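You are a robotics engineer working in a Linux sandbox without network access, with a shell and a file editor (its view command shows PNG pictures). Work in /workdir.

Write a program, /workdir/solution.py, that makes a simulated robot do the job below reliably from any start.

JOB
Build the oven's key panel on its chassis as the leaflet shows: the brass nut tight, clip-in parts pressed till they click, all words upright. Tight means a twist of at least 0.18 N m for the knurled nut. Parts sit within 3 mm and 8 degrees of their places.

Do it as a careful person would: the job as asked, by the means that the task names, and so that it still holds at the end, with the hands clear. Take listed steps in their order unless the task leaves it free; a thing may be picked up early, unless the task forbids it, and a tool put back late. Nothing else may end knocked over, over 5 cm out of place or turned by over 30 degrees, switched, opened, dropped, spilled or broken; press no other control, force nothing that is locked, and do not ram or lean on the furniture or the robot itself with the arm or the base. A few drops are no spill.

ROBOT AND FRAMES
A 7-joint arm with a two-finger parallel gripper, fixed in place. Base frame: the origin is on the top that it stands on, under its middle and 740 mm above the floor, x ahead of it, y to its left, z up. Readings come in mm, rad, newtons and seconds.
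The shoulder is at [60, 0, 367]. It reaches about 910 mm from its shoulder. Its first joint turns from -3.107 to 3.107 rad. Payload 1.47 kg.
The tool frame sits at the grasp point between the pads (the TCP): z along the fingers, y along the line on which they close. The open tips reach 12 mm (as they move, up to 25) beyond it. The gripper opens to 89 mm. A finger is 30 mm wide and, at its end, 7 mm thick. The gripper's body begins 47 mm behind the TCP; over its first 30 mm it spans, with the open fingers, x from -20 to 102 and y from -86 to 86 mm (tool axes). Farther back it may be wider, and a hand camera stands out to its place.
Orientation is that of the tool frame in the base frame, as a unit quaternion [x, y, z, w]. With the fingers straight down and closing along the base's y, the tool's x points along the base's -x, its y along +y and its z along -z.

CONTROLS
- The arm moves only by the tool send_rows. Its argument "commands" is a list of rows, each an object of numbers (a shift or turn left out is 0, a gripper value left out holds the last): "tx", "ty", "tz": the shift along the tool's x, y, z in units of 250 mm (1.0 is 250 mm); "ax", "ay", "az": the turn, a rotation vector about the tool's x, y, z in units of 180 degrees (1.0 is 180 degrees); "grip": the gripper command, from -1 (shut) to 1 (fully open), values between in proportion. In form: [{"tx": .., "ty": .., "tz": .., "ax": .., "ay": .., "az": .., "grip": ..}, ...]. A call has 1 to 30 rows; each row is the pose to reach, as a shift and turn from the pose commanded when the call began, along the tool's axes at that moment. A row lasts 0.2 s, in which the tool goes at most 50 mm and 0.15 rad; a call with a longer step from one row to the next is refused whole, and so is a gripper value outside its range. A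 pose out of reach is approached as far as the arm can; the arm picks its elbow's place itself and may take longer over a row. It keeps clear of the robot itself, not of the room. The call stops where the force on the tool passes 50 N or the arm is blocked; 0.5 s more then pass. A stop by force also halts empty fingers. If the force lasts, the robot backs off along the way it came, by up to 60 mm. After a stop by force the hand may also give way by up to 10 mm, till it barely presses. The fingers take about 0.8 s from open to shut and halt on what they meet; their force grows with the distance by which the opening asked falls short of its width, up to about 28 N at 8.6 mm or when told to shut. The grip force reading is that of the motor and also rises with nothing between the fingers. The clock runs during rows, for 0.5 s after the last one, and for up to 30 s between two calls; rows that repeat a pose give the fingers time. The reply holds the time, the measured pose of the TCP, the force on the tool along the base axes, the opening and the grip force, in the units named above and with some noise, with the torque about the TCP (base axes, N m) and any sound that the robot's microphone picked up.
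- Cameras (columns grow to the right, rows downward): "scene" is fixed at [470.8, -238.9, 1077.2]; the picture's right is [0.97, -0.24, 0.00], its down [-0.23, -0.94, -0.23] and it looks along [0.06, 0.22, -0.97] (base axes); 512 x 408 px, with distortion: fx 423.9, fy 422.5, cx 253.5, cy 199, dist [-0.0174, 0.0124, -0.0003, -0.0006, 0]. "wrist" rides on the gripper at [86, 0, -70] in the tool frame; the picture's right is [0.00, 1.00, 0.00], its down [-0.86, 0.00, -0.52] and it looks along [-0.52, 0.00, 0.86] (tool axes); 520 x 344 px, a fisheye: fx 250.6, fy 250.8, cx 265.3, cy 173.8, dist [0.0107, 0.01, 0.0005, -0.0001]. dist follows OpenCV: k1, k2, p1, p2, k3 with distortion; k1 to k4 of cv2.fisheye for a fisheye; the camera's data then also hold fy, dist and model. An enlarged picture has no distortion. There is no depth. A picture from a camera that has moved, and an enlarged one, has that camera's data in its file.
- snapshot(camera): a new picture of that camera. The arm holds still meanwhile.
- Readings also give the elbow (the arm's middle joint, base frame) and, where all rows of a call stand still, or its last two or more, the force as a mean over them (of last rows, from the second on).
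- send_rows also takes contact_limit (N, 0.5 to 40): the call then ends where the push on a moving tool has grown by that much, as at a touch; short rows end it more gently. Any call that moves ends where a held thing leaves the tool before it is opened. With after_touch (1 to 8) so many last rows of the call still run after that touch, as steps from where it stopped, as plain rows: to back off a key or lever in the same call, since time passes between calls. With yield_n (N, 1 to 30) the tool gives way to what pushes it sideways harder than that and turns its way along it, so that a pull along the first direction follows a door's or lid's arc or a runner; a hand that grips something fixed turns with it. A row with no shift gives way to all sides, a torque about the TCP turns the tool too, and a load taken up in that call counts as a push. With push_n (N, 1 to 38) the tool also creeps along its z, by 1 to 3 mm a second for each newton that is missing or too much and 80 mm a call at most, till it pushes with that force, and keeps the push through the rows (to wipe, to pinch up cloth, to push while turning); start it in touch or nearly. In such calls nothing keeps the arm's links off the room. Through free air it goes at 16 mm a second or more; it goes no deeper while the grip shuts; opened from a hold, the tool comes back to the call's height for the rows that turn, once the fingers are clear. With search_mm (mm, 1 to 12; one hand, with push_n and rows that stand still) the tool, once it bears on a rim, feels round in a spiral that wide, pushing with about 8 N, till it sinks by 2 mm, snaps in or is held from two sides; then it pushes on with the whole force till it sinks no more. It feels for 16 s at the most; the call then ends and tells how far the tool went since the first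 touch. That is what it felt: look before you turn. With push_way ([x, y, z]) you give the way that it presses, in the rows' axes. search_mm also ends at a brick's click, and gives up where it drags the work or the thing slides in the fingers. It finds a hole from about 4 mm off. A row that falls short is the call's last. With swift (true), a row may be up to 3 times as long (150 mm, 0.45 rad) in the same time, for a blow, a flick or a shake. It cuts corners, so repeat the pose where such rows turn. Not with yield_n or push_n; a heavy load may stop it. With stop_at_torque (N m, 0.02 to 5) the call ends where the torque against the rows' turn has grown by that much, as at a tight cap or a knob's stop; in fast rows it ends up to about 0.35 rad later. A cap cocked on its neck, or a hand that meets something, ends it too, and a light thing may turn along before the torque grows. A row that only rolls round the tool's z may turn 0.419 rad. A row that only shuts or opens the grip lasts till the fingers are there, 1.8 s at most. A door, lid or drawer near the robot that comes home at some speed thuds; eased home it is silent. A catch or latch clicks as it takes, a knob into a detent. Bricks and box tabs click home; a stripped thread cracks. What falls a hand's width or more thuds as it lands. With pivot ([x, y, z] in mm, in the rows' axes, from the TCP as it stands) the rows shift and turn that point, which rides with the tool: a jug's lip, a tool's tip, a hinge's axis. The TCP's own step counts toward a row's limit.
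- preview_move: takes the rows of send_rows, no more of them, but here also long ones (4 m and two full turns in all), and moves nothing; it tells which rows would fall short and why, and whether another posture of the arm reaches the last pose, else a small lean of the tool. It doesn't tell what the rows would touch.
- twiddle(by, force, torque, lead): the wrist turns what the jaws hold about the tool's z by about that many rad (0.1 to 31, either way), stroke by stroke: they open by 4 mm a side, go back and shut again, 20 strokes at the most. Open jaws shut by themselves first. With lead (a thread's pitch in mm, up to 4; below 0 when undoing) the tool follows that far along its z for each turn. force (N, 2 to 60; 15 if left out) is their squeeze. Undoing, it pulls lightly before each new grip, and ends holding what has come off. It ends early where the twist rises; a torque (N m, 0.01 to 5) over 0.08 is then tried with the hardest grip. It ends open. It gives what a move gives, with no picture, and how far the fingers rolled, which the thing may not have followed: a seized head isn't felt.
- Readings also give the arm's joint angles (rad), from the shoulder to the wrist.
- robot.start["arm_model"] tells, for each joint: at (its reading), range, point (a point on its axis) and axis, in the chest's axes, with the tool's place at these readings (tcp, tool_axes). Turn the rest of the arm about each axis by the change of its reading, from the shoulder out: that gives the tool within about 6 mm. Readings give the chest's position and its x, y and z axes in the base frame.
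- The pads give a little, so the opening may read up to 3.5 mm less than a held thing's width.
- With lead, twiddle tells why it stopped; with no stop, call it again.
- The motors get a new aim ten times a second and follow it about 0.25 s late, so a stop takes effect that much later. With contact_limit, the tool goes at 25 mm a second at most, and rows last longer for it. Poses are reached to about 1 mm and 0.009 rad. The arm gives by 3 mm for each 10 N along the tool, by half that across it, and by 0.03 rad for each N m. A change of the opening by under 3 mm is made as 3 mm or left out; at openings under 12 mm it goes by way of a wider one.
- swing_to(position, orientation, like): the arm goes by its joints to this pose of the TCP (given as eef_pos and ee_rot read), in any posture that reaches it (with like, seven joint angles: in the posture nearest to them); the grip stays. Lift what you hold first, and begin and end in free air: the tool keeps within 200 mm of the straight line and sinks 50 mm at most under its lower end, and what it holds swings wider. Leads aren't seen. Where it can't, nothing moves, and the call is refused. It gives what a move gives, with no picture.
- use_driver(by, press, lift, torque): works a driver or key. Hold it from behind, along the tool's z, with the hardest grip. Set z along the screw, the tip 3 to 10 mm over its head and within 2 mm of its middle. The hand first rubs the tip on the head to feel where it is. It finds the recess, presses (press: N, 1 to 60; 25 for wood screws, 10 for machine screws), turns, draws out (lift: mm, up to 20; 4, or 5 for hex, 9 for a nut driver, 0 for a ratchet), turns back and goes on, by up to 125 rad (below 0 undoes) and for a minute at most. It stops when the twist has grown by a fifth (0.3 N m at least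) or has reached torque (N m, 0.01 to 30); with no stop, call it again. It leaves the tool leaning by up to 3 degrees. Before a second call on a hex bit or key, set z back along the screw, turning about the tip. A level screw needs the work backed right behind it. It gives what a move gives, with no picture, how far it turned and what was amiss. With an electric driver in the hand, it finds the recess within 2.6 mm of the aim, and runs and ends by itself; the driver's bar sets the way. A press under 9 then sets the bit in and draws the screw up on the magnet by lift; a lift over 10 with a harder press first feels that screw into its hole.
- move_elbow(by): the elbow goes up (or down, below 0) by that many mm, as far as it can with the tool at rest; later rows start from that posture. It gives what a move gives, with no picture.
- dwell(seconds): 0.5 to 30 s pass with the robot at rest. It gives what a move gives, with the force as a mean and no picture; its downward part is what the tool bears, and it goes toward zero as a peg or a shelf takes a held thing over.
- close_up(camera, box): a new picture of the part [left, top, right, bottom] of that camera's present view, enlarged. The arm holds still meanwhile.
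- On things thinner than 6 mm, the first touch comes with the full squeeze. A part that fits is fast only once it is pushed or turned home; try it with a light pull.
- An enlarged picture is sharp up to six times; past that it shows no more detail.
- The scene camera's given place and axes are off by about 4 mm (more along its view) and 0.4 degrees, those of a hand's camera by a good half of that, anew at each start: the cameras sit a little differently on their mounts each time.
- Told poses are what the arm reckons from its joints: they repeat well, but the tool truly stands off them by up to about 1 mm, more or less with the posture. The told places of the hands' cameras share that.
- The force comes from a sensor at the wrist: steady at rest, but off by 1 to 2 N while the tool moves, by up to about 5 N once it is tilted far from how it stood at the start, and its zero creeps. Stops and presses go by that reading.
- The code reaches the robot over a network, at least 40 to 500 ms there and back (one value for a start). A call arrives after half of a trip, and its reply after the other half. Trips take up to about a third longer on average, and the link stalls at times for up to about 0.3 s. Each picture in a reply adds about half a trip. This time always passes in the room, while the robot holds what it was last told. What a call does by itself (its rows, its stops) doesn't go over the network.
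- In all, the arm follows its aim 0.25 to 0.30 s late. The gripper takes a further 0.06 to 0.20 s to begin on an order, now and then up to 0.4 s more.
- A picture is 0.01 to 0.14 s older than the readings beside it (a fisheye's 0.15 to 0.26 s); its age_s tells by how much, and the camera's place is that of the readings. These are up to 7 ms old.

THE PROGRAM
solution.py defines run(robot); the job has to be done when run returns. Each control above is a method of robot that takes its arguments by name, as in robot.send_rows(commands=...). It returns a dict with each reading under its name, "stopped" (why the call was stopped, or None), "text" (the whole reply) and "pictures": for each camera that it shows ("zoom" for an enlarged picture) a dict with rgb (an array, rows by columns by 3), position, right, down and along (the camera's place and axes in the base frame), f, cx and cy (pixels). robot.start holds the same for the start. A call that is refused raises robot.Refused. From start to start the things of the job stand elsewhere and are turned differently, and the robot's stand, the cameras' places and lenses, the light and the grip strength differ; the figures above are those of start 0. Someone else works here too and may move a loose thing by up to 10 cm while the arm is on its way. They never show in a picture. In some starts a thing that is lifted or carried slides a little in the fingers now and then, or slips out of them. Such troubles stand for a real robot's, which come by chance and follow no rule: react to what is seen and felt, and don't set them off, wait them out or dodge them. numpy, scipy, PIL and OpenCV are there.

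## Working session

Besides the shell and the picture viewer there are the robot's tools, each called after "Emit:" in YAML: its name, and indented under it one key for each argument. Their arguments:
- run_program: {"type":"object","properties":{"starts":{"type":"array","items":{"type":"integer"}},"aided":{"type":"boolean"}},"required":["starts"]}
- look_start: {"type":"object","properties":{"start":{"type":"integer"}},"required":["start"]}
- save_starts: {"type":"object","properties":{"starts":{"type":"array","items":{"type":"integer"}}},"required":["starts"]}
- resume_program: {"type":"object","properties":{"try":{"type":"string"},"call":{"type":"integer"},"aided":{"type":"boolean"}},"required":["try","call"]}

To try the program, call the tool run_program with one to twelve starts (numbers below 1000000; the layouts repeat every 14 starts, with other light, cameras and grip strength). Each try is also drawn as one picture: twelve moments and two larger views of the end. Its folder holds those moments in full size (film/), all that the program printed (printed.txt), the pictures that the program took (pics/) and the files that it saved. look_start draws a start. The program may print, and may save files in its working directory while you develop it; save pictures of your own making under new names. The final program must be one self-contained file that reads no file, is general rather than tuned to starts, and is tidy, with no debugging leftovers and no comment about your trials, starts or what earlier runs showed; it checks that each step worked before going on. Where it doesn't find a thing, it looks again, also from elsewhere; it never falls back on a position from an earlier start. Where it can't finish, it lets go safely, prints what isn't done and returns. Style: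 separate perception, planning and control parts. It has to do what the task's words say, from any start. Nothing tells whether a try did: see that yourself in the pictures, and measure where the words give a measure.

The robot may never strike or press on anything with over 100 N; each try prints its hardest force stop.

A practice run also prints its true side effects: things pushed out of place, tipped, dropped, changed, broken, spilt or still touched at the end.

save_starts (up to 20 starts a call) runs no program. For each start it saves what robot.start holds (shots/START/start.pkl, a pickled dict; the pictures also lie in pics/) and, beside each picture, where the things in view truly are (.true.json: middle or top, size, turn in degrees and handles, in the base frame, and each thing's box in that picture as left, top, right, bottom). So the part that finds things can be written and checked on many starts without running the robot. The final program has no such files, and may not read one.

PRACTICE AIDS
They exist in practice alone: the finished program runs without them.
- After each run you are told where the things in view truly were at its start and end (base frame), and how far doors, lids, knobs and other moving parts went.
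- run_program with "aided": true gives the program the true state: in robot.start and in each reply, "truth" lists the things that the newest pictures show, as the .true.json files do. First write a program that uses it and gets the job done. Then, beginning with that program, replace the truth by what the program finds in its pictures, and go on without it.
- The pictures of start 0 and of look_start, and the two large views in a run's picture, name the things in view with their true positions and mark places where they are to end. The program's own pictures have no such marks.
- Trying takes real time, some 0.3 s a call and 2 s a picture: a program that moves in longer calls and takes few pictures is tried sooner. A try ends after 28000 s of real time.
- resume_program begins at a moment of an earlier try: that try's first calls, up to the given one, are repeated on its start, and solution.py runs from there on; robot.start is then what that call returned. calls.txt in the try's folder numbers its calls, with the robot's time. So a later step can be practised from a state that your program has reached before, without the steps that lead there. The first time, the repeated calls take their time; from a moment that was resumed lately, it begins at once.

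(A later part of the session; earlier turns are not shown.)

View /workdir/v/a.png

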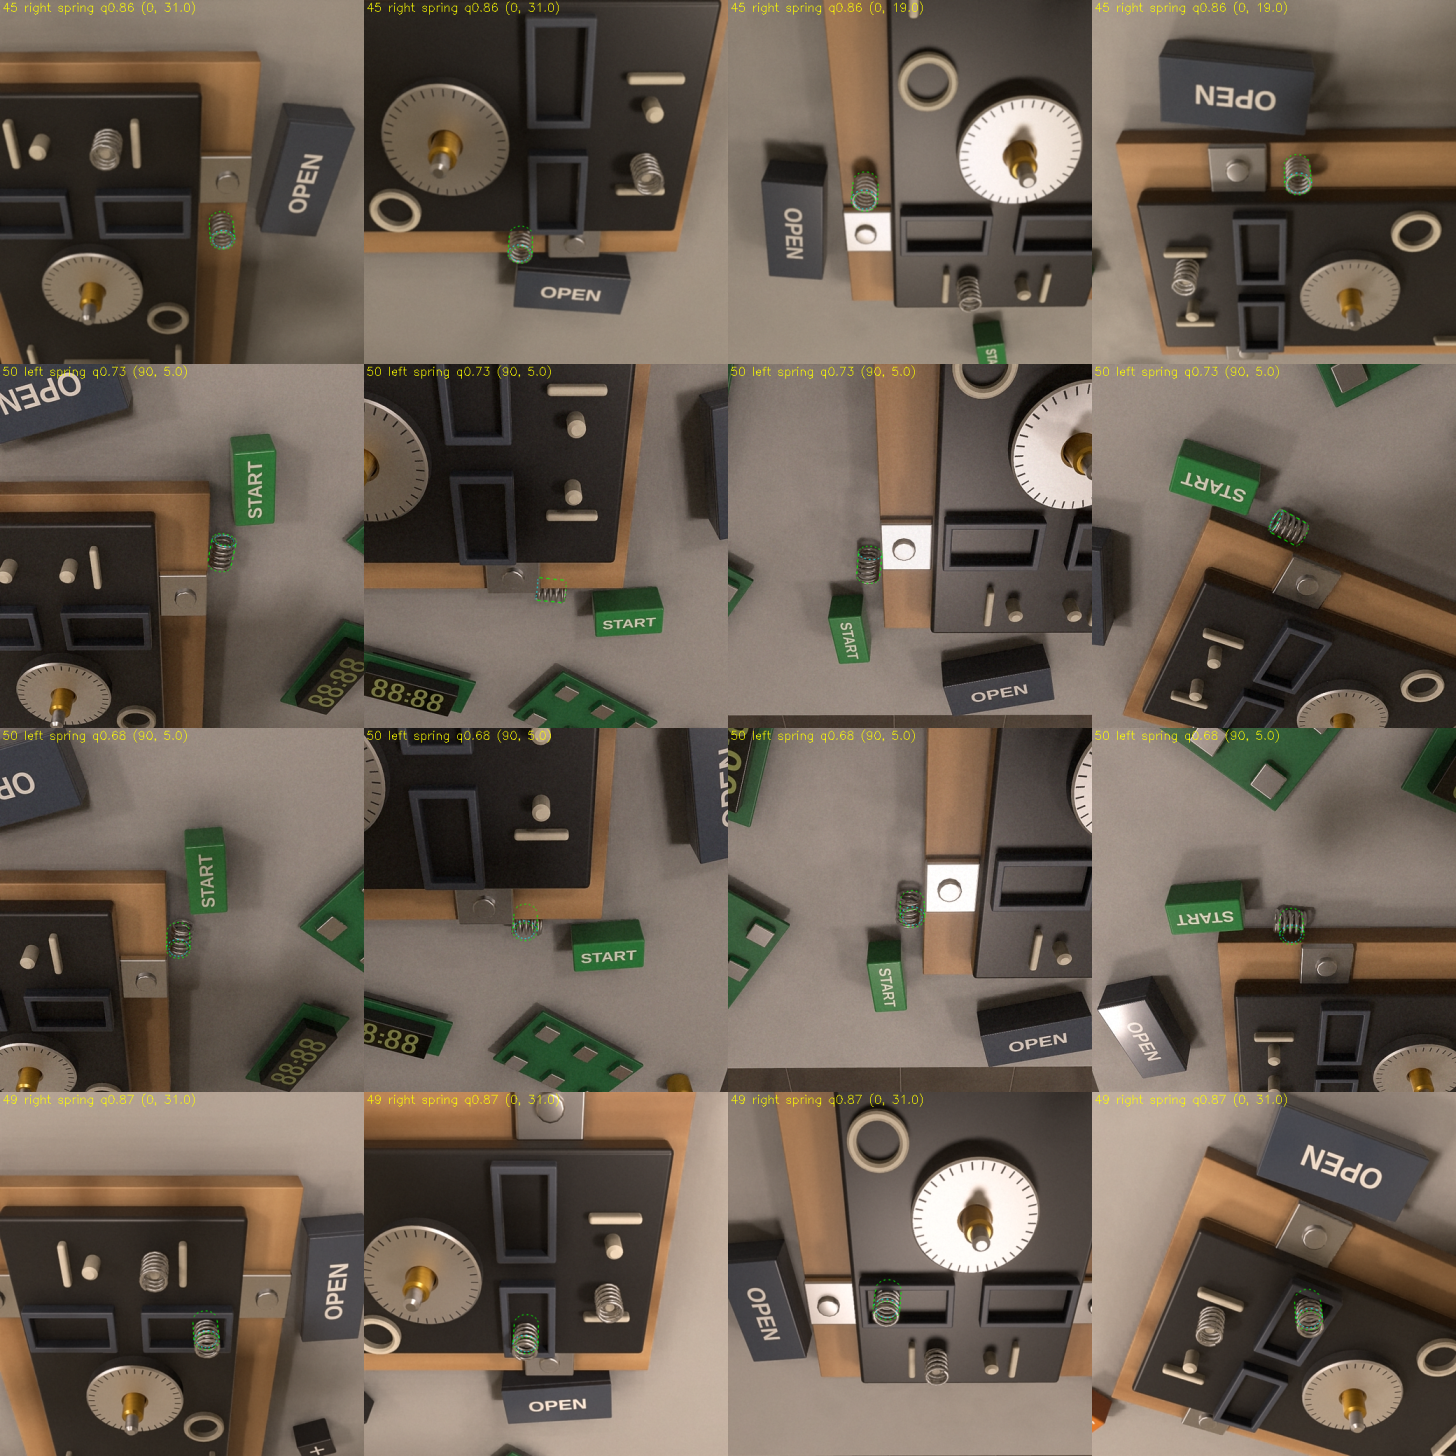

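```bash
cd /workdir && ls && wc -l src/*.py && cat mk.sh
```

```text
__pycache__
dev
lm.py
mk.sh
mont.py
pics
runs
shots
solution.py
src
start0
tr.sh
v
    15 src/00_head.py
   256 src/10_geometry.py
   290 src/20_product.py
   102 src/30_view.py
   111 src/32_fit.py
   196 src/34_find.py
    41 src/36_track.py
   149 src/38_fallen.py
    46 src/39_scene.py
    79 src/50_kinematics.py
   330 src/52_plan.py
   140 src/70_arm.py
   135 src/72_survey.py
   310 src/74_fit.py
  2200 total
#!/bin/bash
# mk.sh            -> clean solution.py
# mk.sh hooks      -> with tracing
# mk.sh EXPERIMENT -> with tracing and dev/EXPERIMENT.py (defines experiment(robot))
cd /workdir
if [ -z "$1" ]; then cat src/*.py > solution.py
elif [ "$1" = hooks ]; then cat src/*.py dev/hooks.py > solution.py
else cat src/*.py dev/hooks.py dev/$1.py > solution.py; fi
python3 -m py_compile solution.py
```

```bash
cd /workdir && cat src/00_head.py src/10_geometry.py src/20_product.py
```

```text
"""Builds the microwave oven key panel on its chassis, in the order of the leaflet.

Lengths are in mm, angles in rad unless a name says otherwise, poses are 4x4 matrices.
The file has five parts: geometry, product data, perception, planning and control.
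"""
import itertools
import re
from dataclasses import dataclass, field
from functools import cached_property, lru_cache

import cv2
import numpy as np
from scipy import ndimage, sparse
from scipy.spatial.transform import Rotation


# =============================================================================
# Geometry
# =============================================================================

UP = np.array([0.0, 0.0, 1.0])


def unit(v):
    v = np.asarray(v, float)
    return v / np.maximum(np.linalg.norm(v, axis=-1, keepdims=True), 1e-12)


def wrap(angle, period=2 * np.pi):
    return (angle + period / 2) % period - period / 2


def pose(position=(0, 0, 0), turn=(0, 0, 0)):
    """Pose from a position and a rotation vector."""
    T = np.eye(4)
    T[:3, :3] = cv2.Rodrigues(np.array(turn, float))[0]
    T[:3, 3] = position
    return T


def flat_pose(x, y, z=0.0, yaw=0.0):
    return pose((x, y, z), (0, 0, yaw))


def inverse(T):
    out = np.eye(4)
    out[:3, :3] = T[:3, :3].T
    out[:3, 3] = -T[:3, :3].T @ T[:3, 3]
    return out


def apply(T, points):
    return np.asarray(points, float) @ T[:3, :3].T + T[:3, 3]


def shifted(T, by):
    out = T.copy()
    out[:3, 3] += by
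    return out


def turn_of(T):
    return Rotation.from_matrix(T[:3, :3]).as_rotvec()


def yaw_of(T):
    return np.arctan2(T[1, 0], T[0, 0])


def heading(yaw):
    return np.array([np.cos(yaw), np.sin(yaw), 0.0])


def turn_between(a, b):
    """The least turn that takes one direction to another."""
    axis = np.cross(a, b)
    return pose(turn=unit(axis if np.linalg.norm(axis) > 1e-9 else (1, 0, 0)) * np.arctan2(np.linalg.norm(axis), np.dot(a, b)))


def angle_between(A, B):
    return np.linalg.norm(turn_of(inverse(A) @ B))


def stands(place):
    """Whether a part at this pose stands upright on the table."""
    return place[2, 2] > 0.999 and place[2, 3] < 0.5


def box_corners(low, high):
    return np.array(list(itertools.product(*zip(low, high))))


def tool_pose(position, yaw, pitch=0.0, roll=0.0):
    """Fingers down with the camera side towards yaw; a positive pitch swings the tips that way."""
    return flat_pose(*position, yaw) @ pose(turn=(np.pi + roll, 0, 0)) @ pose(turn=(0, pitch, 0))


class Shape:
    """A thing as the camera sees it: short pieces of its edges, round walls, and solids that hide them."""

    def __init__(self):
        self.pieces, self.walls, self.blocks, self.posts = [], [], [], []

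    def edge(self, a, b, face1, face2, bevel=0.0, weight=1.0, tone=0, step=4.0):
        """A straight convex edge between two faces; tone is +1 for a light thing on a dark ground."""
        a, b = np.array(a, float), np.array(b, float)
        length = np.linalg.norm(b - a)
        count = max(1, int(round(length / step)))
        for share in (np.arange(count) + 0.5) / count:
            middle = (a + b) / 2 + (b - a) * (share - 0.5) * (1 - min(2.0 / length, 0.4))
            self.pieces.append(np.r_[middle, (b - a) / length, face1, face2, 0.4 * length / count, bevel, weight, tone])
        return self

    def rim(self, size, z, up, at=(0, 0), inward=False, **look):
        """The four edges of a rectangle at height z; up is +1 on a top face, -1 on a bottom face."""
        half, centre = np.array(size) / 2, np.r_[at, z]
        for axis, side in itertools.product((0, 1), (-1, 1)):
            out, along = np.eye(3)[axis] * side, np.eye(3)[1 - axis] * half[1 - axis]
            middle = centre + out * half[axis]
            self.edge(middle - along, middle + along, UP * up, -out if inward else out, **look)
        return self

    def block(self, size, z0, z1, at=(0, 0)):
        half = np.array(size) / 2
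        self.blocks.append(np.r_[np.array(at) - half, z0, np.array(at) + half, z1])
        return self

    def post(self, radius, z0, z1, at=(0, 0)):
        self.posts.append(np.r_[at, radius, z0, z1])
        return self

    def box(self, size, z0, z1, at=(0, 0), solid=True, **look):
        self.rim(size, z1, 1, at, **look).rim(size, z0, -1, at, **look)
        if z1 - z0 > 3.5:
            for sx, sy in itertools.product((-1, 1), (-1, 1)):
                corner = np.array(at) + np.array(size) * (sx, sy) / 2
                self.edge(np.r_[corner, z0], np.r_[corner, z1], (sx, 0, 0), (0, sy, 0), **look)
        return self.block(size, z0, z1, at) if solid else self

    def collar(self, outer, inner, z0, z1, at=(0, 0), **look):
        """A rectangular wall round an opening."""
        self.box(outer, z0, z1, at, solid=False, **look)
        self.rim(inner, z1, 1, at, True, **look).rim(inner, z0, -1, at, True, **look)
        for axis, side in itertools.product((0, 1), (-1, 1)):
            size, shift = list(outer), np.zeros(2)
            size[axis] = (outer[axis] - inner[axis]) / 2
            shift[axis] = side * (outer[axis] + inner[axis]) / 4
            self.block(size, z0, z1, np.array(at) + shift)
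        return self

    def circle(self, radius, z, face1, face2, at=(0, 0), bevel=0.0, weight=1.0, tone=0, count=24):
        """A round edge between two faces whose normals are given as (outward, upward)."""
        for angle in np.arange(count) * 2 * np.pi / count:
            out = heading(angle)
            faces = [unit(out * face[0] + UP * face[1]) for face in (face1, face2)]
            self.pieces.append(np.r_[np.r_[at, z] + out * radius, np.cross(UP, out), faces[0], faces[1],
                                     min(2.4 / count, 0.1) * radius, bevel, weight, tone])
        return self

    def turned(self, profile, at=(0, 0), **look):
        """A turned body; its profile of (radius, z) runs from the underside over the outside to the top."""
        profile = np.array(profile, float)
        steps = np.diff(profile, axis=0)
        faces = unit(np.c_[steps[:, 1], -steps[:, 0]])
        for (radius, z), face1, face2 in zip(profile[1:-1], faces[:-1], faces[1:]):
            if face1[0] * face2[1] - face1[1] * face2[0] > 0.05:
                self.circle(radius, z, face1, face2, at, **look)
        for (r0, z0), (r1, z1) in zip(profile[:-1], profile[1:]):
            if abs(r1 - r0) < 1e-6 and z1 - z0 > 2:
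                self.post(r0, z0, z1, at)
                self.walls.append(np.r_[at, r0, z0, z1, look.get("weight", 1.0), look.get("tone", 0)])
        return self

    def add(self, other, at):
        """Take in another shape, shifted to a place."""
        x, y, z = at
        self.pieces += [np.r_[piece[:3] + at, piece[3:]] for piece in other.pieces]
        self.walls += [wall + (x, y, 0, z, z, 0, 0) for wall in other.walls]
        self.blocks += [block + (x, y, z, x, y, z) for block in other.blocks]
        self.posts += [post + (x, y, 0, z, z) for post in other.posts]
        return self

    @cached_property
    def boxes(self):
        """The lowest and the highest corner of the box round each solid."""
        return np.reshape(self.blocks + [(x - r, y - r, z0, x + r, y + r, z1) for x, y, r, z0, z1 in self.posts], (-1, 2, 3))

    @cached_property
    def bounds(self):
        return self.boxes[:, 0].min(0), self.boxes[:, 1].max(0)

    def gap(self, points):
        """The distance of each point from the nearest solid; below zero inside one."""
        outside = [np.maximum(block[:3] - points, points - block[3:]) for block in self.blocks]
        outside += [np.c_[np.hypot(*(points[:, :2] - (x, y)).T) - radius, np.maximum(z0 - points[:, 2], points[:, 2] - z1)]
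                    for x, y, radius, z0, z1 in self.posts]
        return np.min([np.linalg.norm(np.maximum(out, 0), axis=1) + np.minimum(out.max(1), 0) for out in outside], axis=0)

    def skin(self, step):
        """Points all over the faces of the blocks."""
        points = []
        for block in self.blocks:
            lines = [np.linspace(low, high, int((high - low) / step) + 2) for low, high in zip(block[:3], block[3:])]
            filled = np.stack(np.meshgrid(*lines), -1).reshape(-1, 3)
            points.append(filled[((filled == block[:3]) | (filled == block[3:])).any(1)])
        return np.concatenate(points)

    def hides(self, points, eye, margin=-0.15):
        """Which points a solid, grown by margin, hides from the eye."""
        ray = eye - points
        ray = np.where(np.abs(ray) < 1e-9, 1e-9, ray)

        def crosses(blocks):
            t0 = (blocks[None, :, :3] - margin - points[:, None]) / ray[:, None]
            t1 = (blocks[None, :, 3:] + margin - points[:, None]) / ray[:, None]
            enter, leave = np.minimum(t0, t1).max(2), np.maximum(t0, t1).min(2)
            return ((enter < leave) & (leave > 0) & (enter < 1)).any(1)

        hidden = np.zeros(len(points), bool)
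        if not (self.blocks or self.posts) or not crosses(np.concatenate(self.bounds)[None]).any():
            return hidden
        if self.blocks:
            hidden |= crosses(np.array(self.blocks))
        for x, y, radius, z0, z1 in self.posts:
            t0, t1 = (z0 - margin - points[:, 2]) / ray[:, 2], (z1 + margin - points[:, 2]) / ray[:, 2]
            first, last = np.maximum(np.minimum(t0, t1), 0), np.minimum(np.maximum(t0, t1), 1)
            offset = points[:, :2] - (x, y)
            nearest = np.clip(-(offset * ray[:, :2]).sum(1) / (ray[:, :2] ** 2).sum(1), first, last)
            hidden |= (first < last) & (np.linalg.norm(offset + ray[:, :2] * nearest[:, None], axis=1) < radius + margin)
        return hidden

    def seen_from(self, eye, cull=True):
        """The edge pieces as seen from the eye (in the shape's frame); hidden ones get no weight or are left out."""
        rows = list(self.pieces)
        for x, y, radius, z0, z1, weight, tone in self.walls:
            towards = np.arctan2(eye[1] - y, eye[0] - x)
            spread = np.arccos(min(radius / max(np.hypot(eye[0] - x, eye[1] - y), 1e-6), 1.0))
            count = max(1, int(round((z1 - z0) / 3)))
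            for side, k in itertools.product((-1, 1), range(count)):
                out = heading(towards + side * spread)
                along = np.cross(UP, out)
                rows.append(np.r_[np.r_[x, y, z0 + (z1 - z0) * (k + 0.5) / count] + out * radius, UP, unit(out + along),
                                  unit(out - along), 0.4 * (z1 - z0) / count, 0.0, weight * (spread > 0.9), tone])
        rows = np.array(rows)
        points, tangent, face1, face2 = (rows[:, k:k + 3] for k in (0, 3, 6, 9))
        half, bevel, weight, tone = rows[:, 12:].T
        view = unit(eye - points)
        facing = np.c_[(face1 * view).sum(1), (face2 * view).sum(1)]
        outline = facing.min(1) < 0.0
        out = unit(np.cross(tangent, view))
        out *= np.where(((face1 + face2) * out).sum(1) < 0, -1.0, 1.0)[:, None]
        weight = weight * np.where(outline, 1.0, np.where(facing.min(1) < 0.15, 0.5, 0.3))
        weight = weight * (facing.max(1) > 0.15) * (np.abs((tangent * view).sum(1)) < 0.93)
        weight = weight * ~self.hides(points, eye)
        points = points + bevel[:, None] * (np.where(outline[:, None], out, unit(face1 + face2)) - face1 - face2)
        edges = Edges(points, tangent * half[:, None], out, weight, tone * outline, outline)
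        return edges.pick(weight > 0) if cull else edges


@dataclass
class Edges:
    points: np.ndarray
    span: np.ndarray
    out: np.ndarray
    weight: np.ndarray
    tone: np.ndarray
    outline: np.ndarray

    def pick(self, which):
        return Edges(*(values[which] for values in vars(self).values()))



# =============================================================================
# Product data: the parts, the chassis and the leaflet's steps
# =============================================================================
# A part's frame has its origin in the middle of its underside and x the way its words read.
# The chassis' frame has its origin in the middle of the plate's top and y towards the display.

PLATE_HEIGHT, WOOD_SIZE = 24.0, (139.5, 278.5)
THREAD_PITCH, NUT_TORQUE = 1.0, 0.25    # mm, and N m with a margin over the 0.18 asked for
DISPLAY_Y, KEYS_Y, WELLS_Y, OPEN_Y = 101.7, 33.67, -81.34, -114.37
BEEPER_AT, SHAFT_AT = (-34.0, -14.36), (0.0, -40.35)
KEY_PITCH = (26.0, 14.5)
UP_FACE = (0, 1)
KEY_PLACES = [(i * KEY_PITCH[0], j * KEY_PITCH[1]) for j in (1, -1) for i in (-1, 0, 1)]


@dataclass(eq=False)
class Body:
    """What parts of one build have in common."""
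    size: tuple
    shape: Shape
    entry: float         # how far above home it can first meet something
    guided: float        # how far above home it is safely within its guides
    tips: float          # height of the finger tips over its underside while it is fitted
    round: bool = False
    deck: float = None   # height of the face that has its outline, if that is not its top
    prod: tuple = None   # height and heading of the shut finger tips where they press on it
    coiled: bool = False
    either_end: bool = False    # it is the same upside down
    hollow: float = None        # depth of its hollow underside, whose floor has a bore

    def __post_init__(self):
        self.deck = self.deck or self.size[2]
        self.prod = self.prod or (self.size[2], -np.pi / 2)
        self.centre = UP * self.size[2] / 2
        self.flip = self.rolled((np.pi, 0, 0))
        self.solid = Shape().post(self.size[0] / 2, 0, self.size[2]) if self.round else self.shape

    def outline(self, grow=0.0, z=0.0, step=3.0):
        """Points round the body's footprint."""
        a, b = self.size[0] / 2 + grow, self.size[1] / 2 + grow
        if self.round:
            angles = np.linspace(0, 2 * np.pi, int(2 * np.pi * a / step) + 4, endpoint=False)
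            return np.c_[a * np.cos(angles), a * np.sin(angles), 0 * angles + z]
        xs, ys = np.linspace(-a, a, int(2 * a / step) + 2), np.linspace(-b, b, int(2 * b / step) + 2)
        return np.array([(x, y, z) for x in xs for y in (-b, b)] + [(x, y, z) for x in (-a, a) for y in ys[1:-1]])

    def corners(self, grow=0.0):
        a, b = self.size[0] / 2 + grow, self.size[1] / 2 + grow
        return box_corners((-a, -b, 0), (a, b, self.size[2]))

    def skin(self):
        """Points over the body's sides and underside."""
        rings = [self.outline(-inset, 0.0, 7.0) for inset in np.arange(0, self.size[1] / 2, 7.0)]
        return np.concatenate(rings + [self.outline(0.0, z, 7.0) for z in (self.size[2] / 2, self.size[2])])

    def rolled(self, turn):
        """A turn about the body's centre."""
        return pose(self.centre, turn) @ pose(-self.centre)

    def tidied(self, place):
        """Of the poses that look alike, the one that is most upright and, if the body is round, has its y level."""
        if self.either_end and place[2, 2] < 0:
            place = place @ self.flip
        return place @ flat_pose(0, 0, 0, np.arctan2(place[2, 1], place[2, 0])) if self.round else place

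    def on_ground(self, turn):
        """The pose of the body, turned so, that touches the table with its centre over the origin."""
        place = pose(turn=turn_of(turn)) @ pose(-self.centre)
        return shifted(place, -apply(place, self.corners())[:, 2].min() * UP)

    def on_face(self, place):
        """The pose in which the body lies on the table on the face that looks down the most."""
        place = self.tidied(place)
        face = np.argmax(np.abs(place[2, :3]))
        lying = self.on_ground(turn_between(np.sign(place[2, face]) * place[:3, face], UP) @ place)
        return shifted(lying, apply(place, self.centre) * (1, 1, 0))


@dataclass(eq=False)
class Part:
    name: str
    body: Body
    colour: tuple              # red, green and blue, with the table's grey as one
    seat: tuple                # its origin on the chassis when it is home
    mark: np.ndarray = None    # what is printed on its top
    worded: bool = False
    joint: str = "clip"        # or "thread", or "rest" for a part that only lies on its place
    turn: float = 0.0          # heading of the hand on the chassis while a round part is fitted


MARK_SCALE = 4    # pixels of a mark to the mm


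def stroke_mark(size, strokes, width, light=True):
    """A printed sign, drawn from strokes; rows run with y."""
    fine = 8 * MARK_SCALE
    image = np.zeros((size[1] * fine, size[0] * fine), np.uint8)
    lines = [np.round((np.array(stroke) + np.array(size) / 2) * fine).astype(np.int32) for stroke in strokes]
    cv2.polylines(image, lines, False, 255, int(width * fine))
    return cv2.resize(image, None, fx=1 / 8, fy=1 / 8, interpolation=cv2.INTER_AREA) * np.float32(1 if light else -1)


def hole_mark(diameter):
    return stroke_mark((int(diameter) + 6,) * 2, [[(0, -0.05), (0, 0.05)]], diameter, light=False)


LETTERS = {
    "S": [[(1, .8), (.75, 1), (.25, 1), (0, .78), (.2, .56), (.8, .44), (1, .22), (.75, 0), (.25, 0), (0, .2)]],
    "T": [[(0, 1), (1, 1)], [(.5, 1), (.5, 0)]],
    "O": [[(0, .3), (0, .7), (.28, 1), (.72, 1), (1, .7), (1, .3), (.72, 0), (.28, 0), (0, .3)]],
    "P": [[(0, 0), (0, 1), (.75, 1), (1, .8), (1, .6), (.75, .4), (0, .4)]],
    "A": [[(0, 0), (.5, 1), (1, 0)], [(.15, .3), (.85, .3)]],
    "R": [[(0, 0), (0, 1), (.7, 1), (.92, .82), (.92, .62), (.7, .45), (0, .45)], [(.55, .45), (1, 0)]],
    "E": [[(1, 0), (0, 0), (0, 1), (1, 1)], [(0, .5), (.9, .5)]],
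    "N": [[(0, 0), (0, 1), (1, 0), (1, 1)]],
}


def word_mark(word, spans, height):
    width = 0.19 * height
    strokes = [(left + width / 2, (width - height) / 2) + np.array(stroke) * (right - left - width, height - width)
               for letter, (left, right) in zip(word, spans) for stroke in LETTERS[letter]]
    return stroke_mark((int(spans[-1][1]) * 2 + 2, 10), strokes, width)


def cap_marks():
    """The signs on the six small caps, in the order of the key card."""
    around, along = np.linspace(0, 2 * np.pi, 25), np.linspace(-5.7, 5.7, 25)
    circle = np.c_[np.cos(around), np.sin(around)]
    signs = [([[4.2 * circle[k], -4.2 * circle[k]] for k in (2, 6, 10)], True),
             ([np.c_[along, y - 0.7 * np.sin(along * 1.15)] for y in (-2.8, 0, 2.8)], True),
             ([[(-2.7, 4.2), (2.7, 4.2), (-2.7, -4.2), (2.7, -4.2), (-2.7, 4.2)]], False),
             ([[(-3.5, 0), (3.5, 0)]], False),
             ([radius * circle for radius in (4.4, 1.8, 1.0, 0.3)], True),
             ([[(-3.5, 0), (3.5, 0)], [(0, -3.5), (0, 3.5)]], True)]
    return [stroke_mark((15, 10), strokes, 1.1, light) for strokes, light in signs]


def washer_shape(radius, bore, height, chamfer):
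    shape = Shape().turned([(bore + 1, 0), (radius - chamfer, 0), (radius, chamfer), (radius, height - chamfer),
                            (radius - chamfer, height), (bore + 1, height), (bore, height - 1), (bore, 1), (bore + 1, 0)])
    shape.posts.pop()
    return shape


def peg_shape(radius, height, foot, head, **look):
    return Shape().turned([(0, 0), (radius - foot, 0), (radius, foot), (radius, height - head),
                           (radius - head, height), (0, height)], **look)


def spring_shape():
    shape = Shape().turned([(0, 0), (5.4, 0), (5.4, 13.5), (0, 13.5)], count=16)
    return shape.circle(4.2, 13.5, UP_FACE, (-1, 0), count=16)


def key_shape(size):
    return Shape().box(size[:2], 0, size[2], bevel=0.5)


def display_board_shape():
    shape = Shape().box((66, 28), 6.9, 8.5, bevel=0.3)
    return shape.box((49.5, 18.8), 8.5, 16.4, bevel=0.3).box((50, 18), 0, 6.9, bevel=0.3)


def switch_board_shape():
    shape = Shape().box((72, 47), 6.9, 8.5, bevel=0.3).box((40, 18), 0, 6.9, bevel=0.3)
    for at in KEY_PLACES:
        shape.rim((10, 10), 12, 1, at, bevel=0.4, step=5).block((10, 10), 8.5, 12, at)
    return shape


def frame_shape():
    shape = Shape().box((88, 58), 0, 18, bevel=0.5).rim((82, 52), 0, -1, inward=True)
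    for at in KEY_PLACES:
        shape.rim((20.8, 14.8), 18, 1, at, inward=True, bevel=0.3, step=5)
    return shape


def cover_shape():
    shape = Shape().box((84, 44), 0, 20, bevel=0.4).rim((78, 38), 0, -1, inward=True)
    return shape.rim((56.5, 24.4), 20, 1, inward=True, weight=2.0)


def chassis_shape():
    shape = Shape().box((95, 264), -11, 0.4, bevel=1.0, step=9, weight=0.3).block(WOOD_SIZE, -PLATE_HEIGHT, -11)
    shape.collar((56.7, 24.7), (50.5, 18.5), 0.6, 5.8, (0, DISPLAY_Y), tone=1, bevel=0.75)
    shape.collar((46.7, 24.7), (40.5, 18.5), 0.6, 5.8, (0, KEYS_Y), tone=1, bevel=0.75)
    for side in (-1, 1):
        for x, y, length in ((37.2, DISPLAY_Y, 37.2), (39.2, KEYS_Y, 51.2), (23.2, OPEN_Y, 19.3)):
            shape.box((3, length), 0.6, 5.8, (side * x, y), tone=1, bevel=1.06)
        for y in (-90, 90):
            shape.block((22, 25), -11, 2, (side * 58.6, y))
        shape.collar((38.65, 22.65), (32.5, 16.55), 0.6, 6.9, (side * 25, WELLS_Y), bevel=0.75)
        shape.turned([(0, 0.4), (3.05, 0.4), (3.05, 9.7), (1.85, 10.9), (0, 10.9)], (side * 12.5, OPEN_Y), tone=1, count=12)
    shape.turned([(7.22, 0.6), (9.45, 0.6), (10.35, 1.5), (10.35, 4), (9.45, 4.9), (8.12, 4.9), (7.22, 4), (7.22, 1.8), (8, 0.6)],
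                 BEEPER_AT, tone=1)
    shape.turned([(0, 0.4), (5, 0.4), (5, 18), (3.4, 19.6), (3, 19.6), (3, 27.2), (1.8, 28.4), (0, 28.4)], SHAFT_AT,
                 count=16, weight=0.5)
    return shape


def leaflet_shape():
    """A leaning sheet's frame has its origin in the middle of its foot and y up the sheet."""
    shape = Shape().rim((421, 298), 0, 1, (0, 149), step=12).block((421, 298), -100, 0, (0, 149))
    for x, y0 in ((-202, 8), (-101, 95), (1, 8), (103, 95), (204, 8)):
        shape.edge((x, y0, 0), (x, 270, 0), UP, (1, 0, 0), step=15, weight=0.5)
    return shape.rim((34, 67), 0, 1, (104, 46), step=6)


def card_shape():
    shape = Shape().rim((201, 201), 0, 1, (0, 100), step=12).block((201, 201), -100, 0, (0, 100))
    return shape.rim((178, 160), 0, 1, (0, 88), step=10).rim((164, 76), 0, 1, (0, 99), step=10, weight=0.5)


CHASSIS = chassis_shape()
SHEET_LEAN = pose(turn=(np.radians(60), 0, 0))
# Each sheet's shape, and where it may stand: a middle in the chassis' frame, a distance and an angle.
SHEETS = [(leaflet_shape(), (0, 230), 110, 16), (card_shape(), (380, 230), 170, 50)]
ROBOT_STAND = Shape().block((400, 346), 68, 102, (-59, 43)).block((320, 230), 0, 70, (-50, 10)).post(72, 100, 440, (60, 0))


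def leaflet_steps():
    """The parts in the order in which the leaflet has them fitted."""
    gold, green, slate = (1.05, 0.78, 0.24), (0.30, 0.68, 0.38), (0.46, 0.50, 0.58)
    beeper = Body((14, 14, 13), peg_shape(7, 13.3, 0.8, 0.6).circle(1.4, 13.3, UP_FACE, UP_FACE, count=8, weight=3),
                  5, 3.3, 6.5, round=True)
    switch_board = Body((72, 47, 12), switch_board_shape(), 6, 4.3, 2.5, deck=8.5, prod=(8.5, 0.0))
    display_board = Body((66, 28, 16.4), display_board_shape(), 6, 4.3, 2.5, deck=8.5)
    ring = Body((46, 46, 7.6), washer_shape(23.1, 5.35, 7.6, 0.85), 23, 1.5, 1.8, round=True)
    spring = Body((11, 11, 14), spring_shape(), 11, 1.5, 7, round=True, coiled=True, either_end=True)
    nut = Body((25.5, 25.5, 9), washer_shape(12.65, 5.26, 9.2, 0.8), 16, 8.5, 2.0, round=True)
    frame = Body((88, 58, 18), frame_shape(), 12, 4.3, 6)
    cover = Body((84, 44, 20), cover_shape(), 14, 4.3, 9)
    cap = Body((20, 14, 16), key_shape((20, 14, 16)), 6, 4.9, 10)
    key = Body((32, 16, 17), key_shape((32, 16, 17)), 7, 5.4, 9.5)
    bar = Body((56, 26, 18), key_shape((56, 26, 18)), 14, 4.3, 9)
    knob = Body((36, 36, 21), peg_shape(18.1, 21.3, 0.8, 0.1).circle(14.4, 0, (0, -1), (-1, 0)), 19, 6.3, 8, round=True, hollow=9.5)
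    caps = {"blue": (0.38, 0.70, 1.08), "orange": (1.33, 0.74, 0.27), "yellow": (1.36, 1.16, 0.33),
            "white": (1.33, 1.33, 1.28), "purple": (0.78, 0.52, 0.93), "black": (0.27, 0.27, 0.27)}
    colon = stroke_mark((4, 14), [[(0, y - 0.1), (0, y + 0.1)] for y in (1.2, -4.45)], 2.0)
    start = word_mark("START", [(-12.5, -8), (-7.6, -3.1), (-3.2, 1.8), (2.6, 7.4), (7.8, 12.3)], 5.4)
    stop = word_mark("STOP", [(-12.4, -7), (-6.4, -1), (-0.7, 5.8), (6.7, 12)], 6.4)
    opens = word_mark("OPEN", [(-14.8, -7.4), (-6.1, -0.1), (1.1, 7.1), (8.3, 14.7)], 7.4)
    return [
        Part("beeper", beeper, gold, (*BEEPER_AT, 0), hole_mark(2.8)),
        Part("switch board", switch_board, green, (0, KEYS_Y, 0)),
        Part("display board", display_board, green, (0, DISPLAY_Y, 0), colon, worded=True),
        Part("scale ring", ring, (1.3, 1.3, 1.3), (*SHAFT_AT, 0), joint="rest", turn=np.radians(-75)),
        Part("left spring", spring, (0.7, 0.7, 0.7), (-12.5, OPEN_Y, 0), joint="rest"),
        Part("right spring", spring, (0.7, 0.7, 0.7), (12.5, OPEN_Y, 0), joint="rest"),
        Part("knurled nut", nut, gold, (*SHAFT_AT, 7.6), joint="thread"),
        Part("key frame", frame, slate, (0, KEYS_Y, 0)),
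        Part("display cover", cover, slate, (0, DISPLAY_Y, 0)),
        *[Part(f"{name} cap", cap, colour, (x, KEYS_Y + y, 12), mark)
          for (name, colour), (x, y), mark in zip(caps.items(), KEY_PLACES, cap_marks())],
        Part("START key", key, (0.36, 0.88, 0.45), (25, WELLS_Y, 0), start, worded=True),
        Part("STOP key", key, (1.12, 0.33, 0.30), (-25, WELLS_Y, 0), stop, worded=True),
        Part("OPEN key", bar, slate, (0, OPEN_Y, 0), opens, worded=True),
        Part("timer knob", knob, (0.3, 0.3, 0.3), (*SHAFT_AT, 8.7)),
    ]


# The hand, in the tool frame.

FULL_OPENING = 89.0
RELEASE = 4.5    # how much the jaws open to let a fitted part go


def tip_reach(opening):
    """How far the finger tips stand beyond the TCP; the fingers swing on links as they shut."""
    return np.sqrt(55.0 ** 2 - (opening / 2 - 9.0) ** 2) - 30.0


def finger_shape(opening):
    shape, tip = Shape(), tip_reach(opening)
    for side, (width, thickness, back, front) in itertools.product((-1, 1), ((30, 7, 38, 0), (18, 13, 38, 10))):
        shape.block((width, thickness), tip - back, tip - front, (0, side * (opening + thickness) / 2))
    return shape


def palm_shape(opening):
    """The fingers' links, the gripper's body and the camera on its stalk."""
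    shape, tip = Shape(), tip_reach(opening)
    for side, (thickness, back, front) in itertools.product((-1, 1), ((22, 50, 38), (35, 62, 50))):
        shape.block((34, thickness), tip - back, tip - front, (0, side * (opening + thickness) / 2))
    shape.block((34, 106 + 0.76 * opening), -95, tip - 62).block((40, 112), -77, -47).block((60, 116), -105, -77)
    shape.block((76, 116), -200, -105).block((38, 48), -138, -85, (-39, 0))
    return shape.block((40, 30), -98, -57, (90, 0)).block((50, 14), -130, -85, (55, 0))
```

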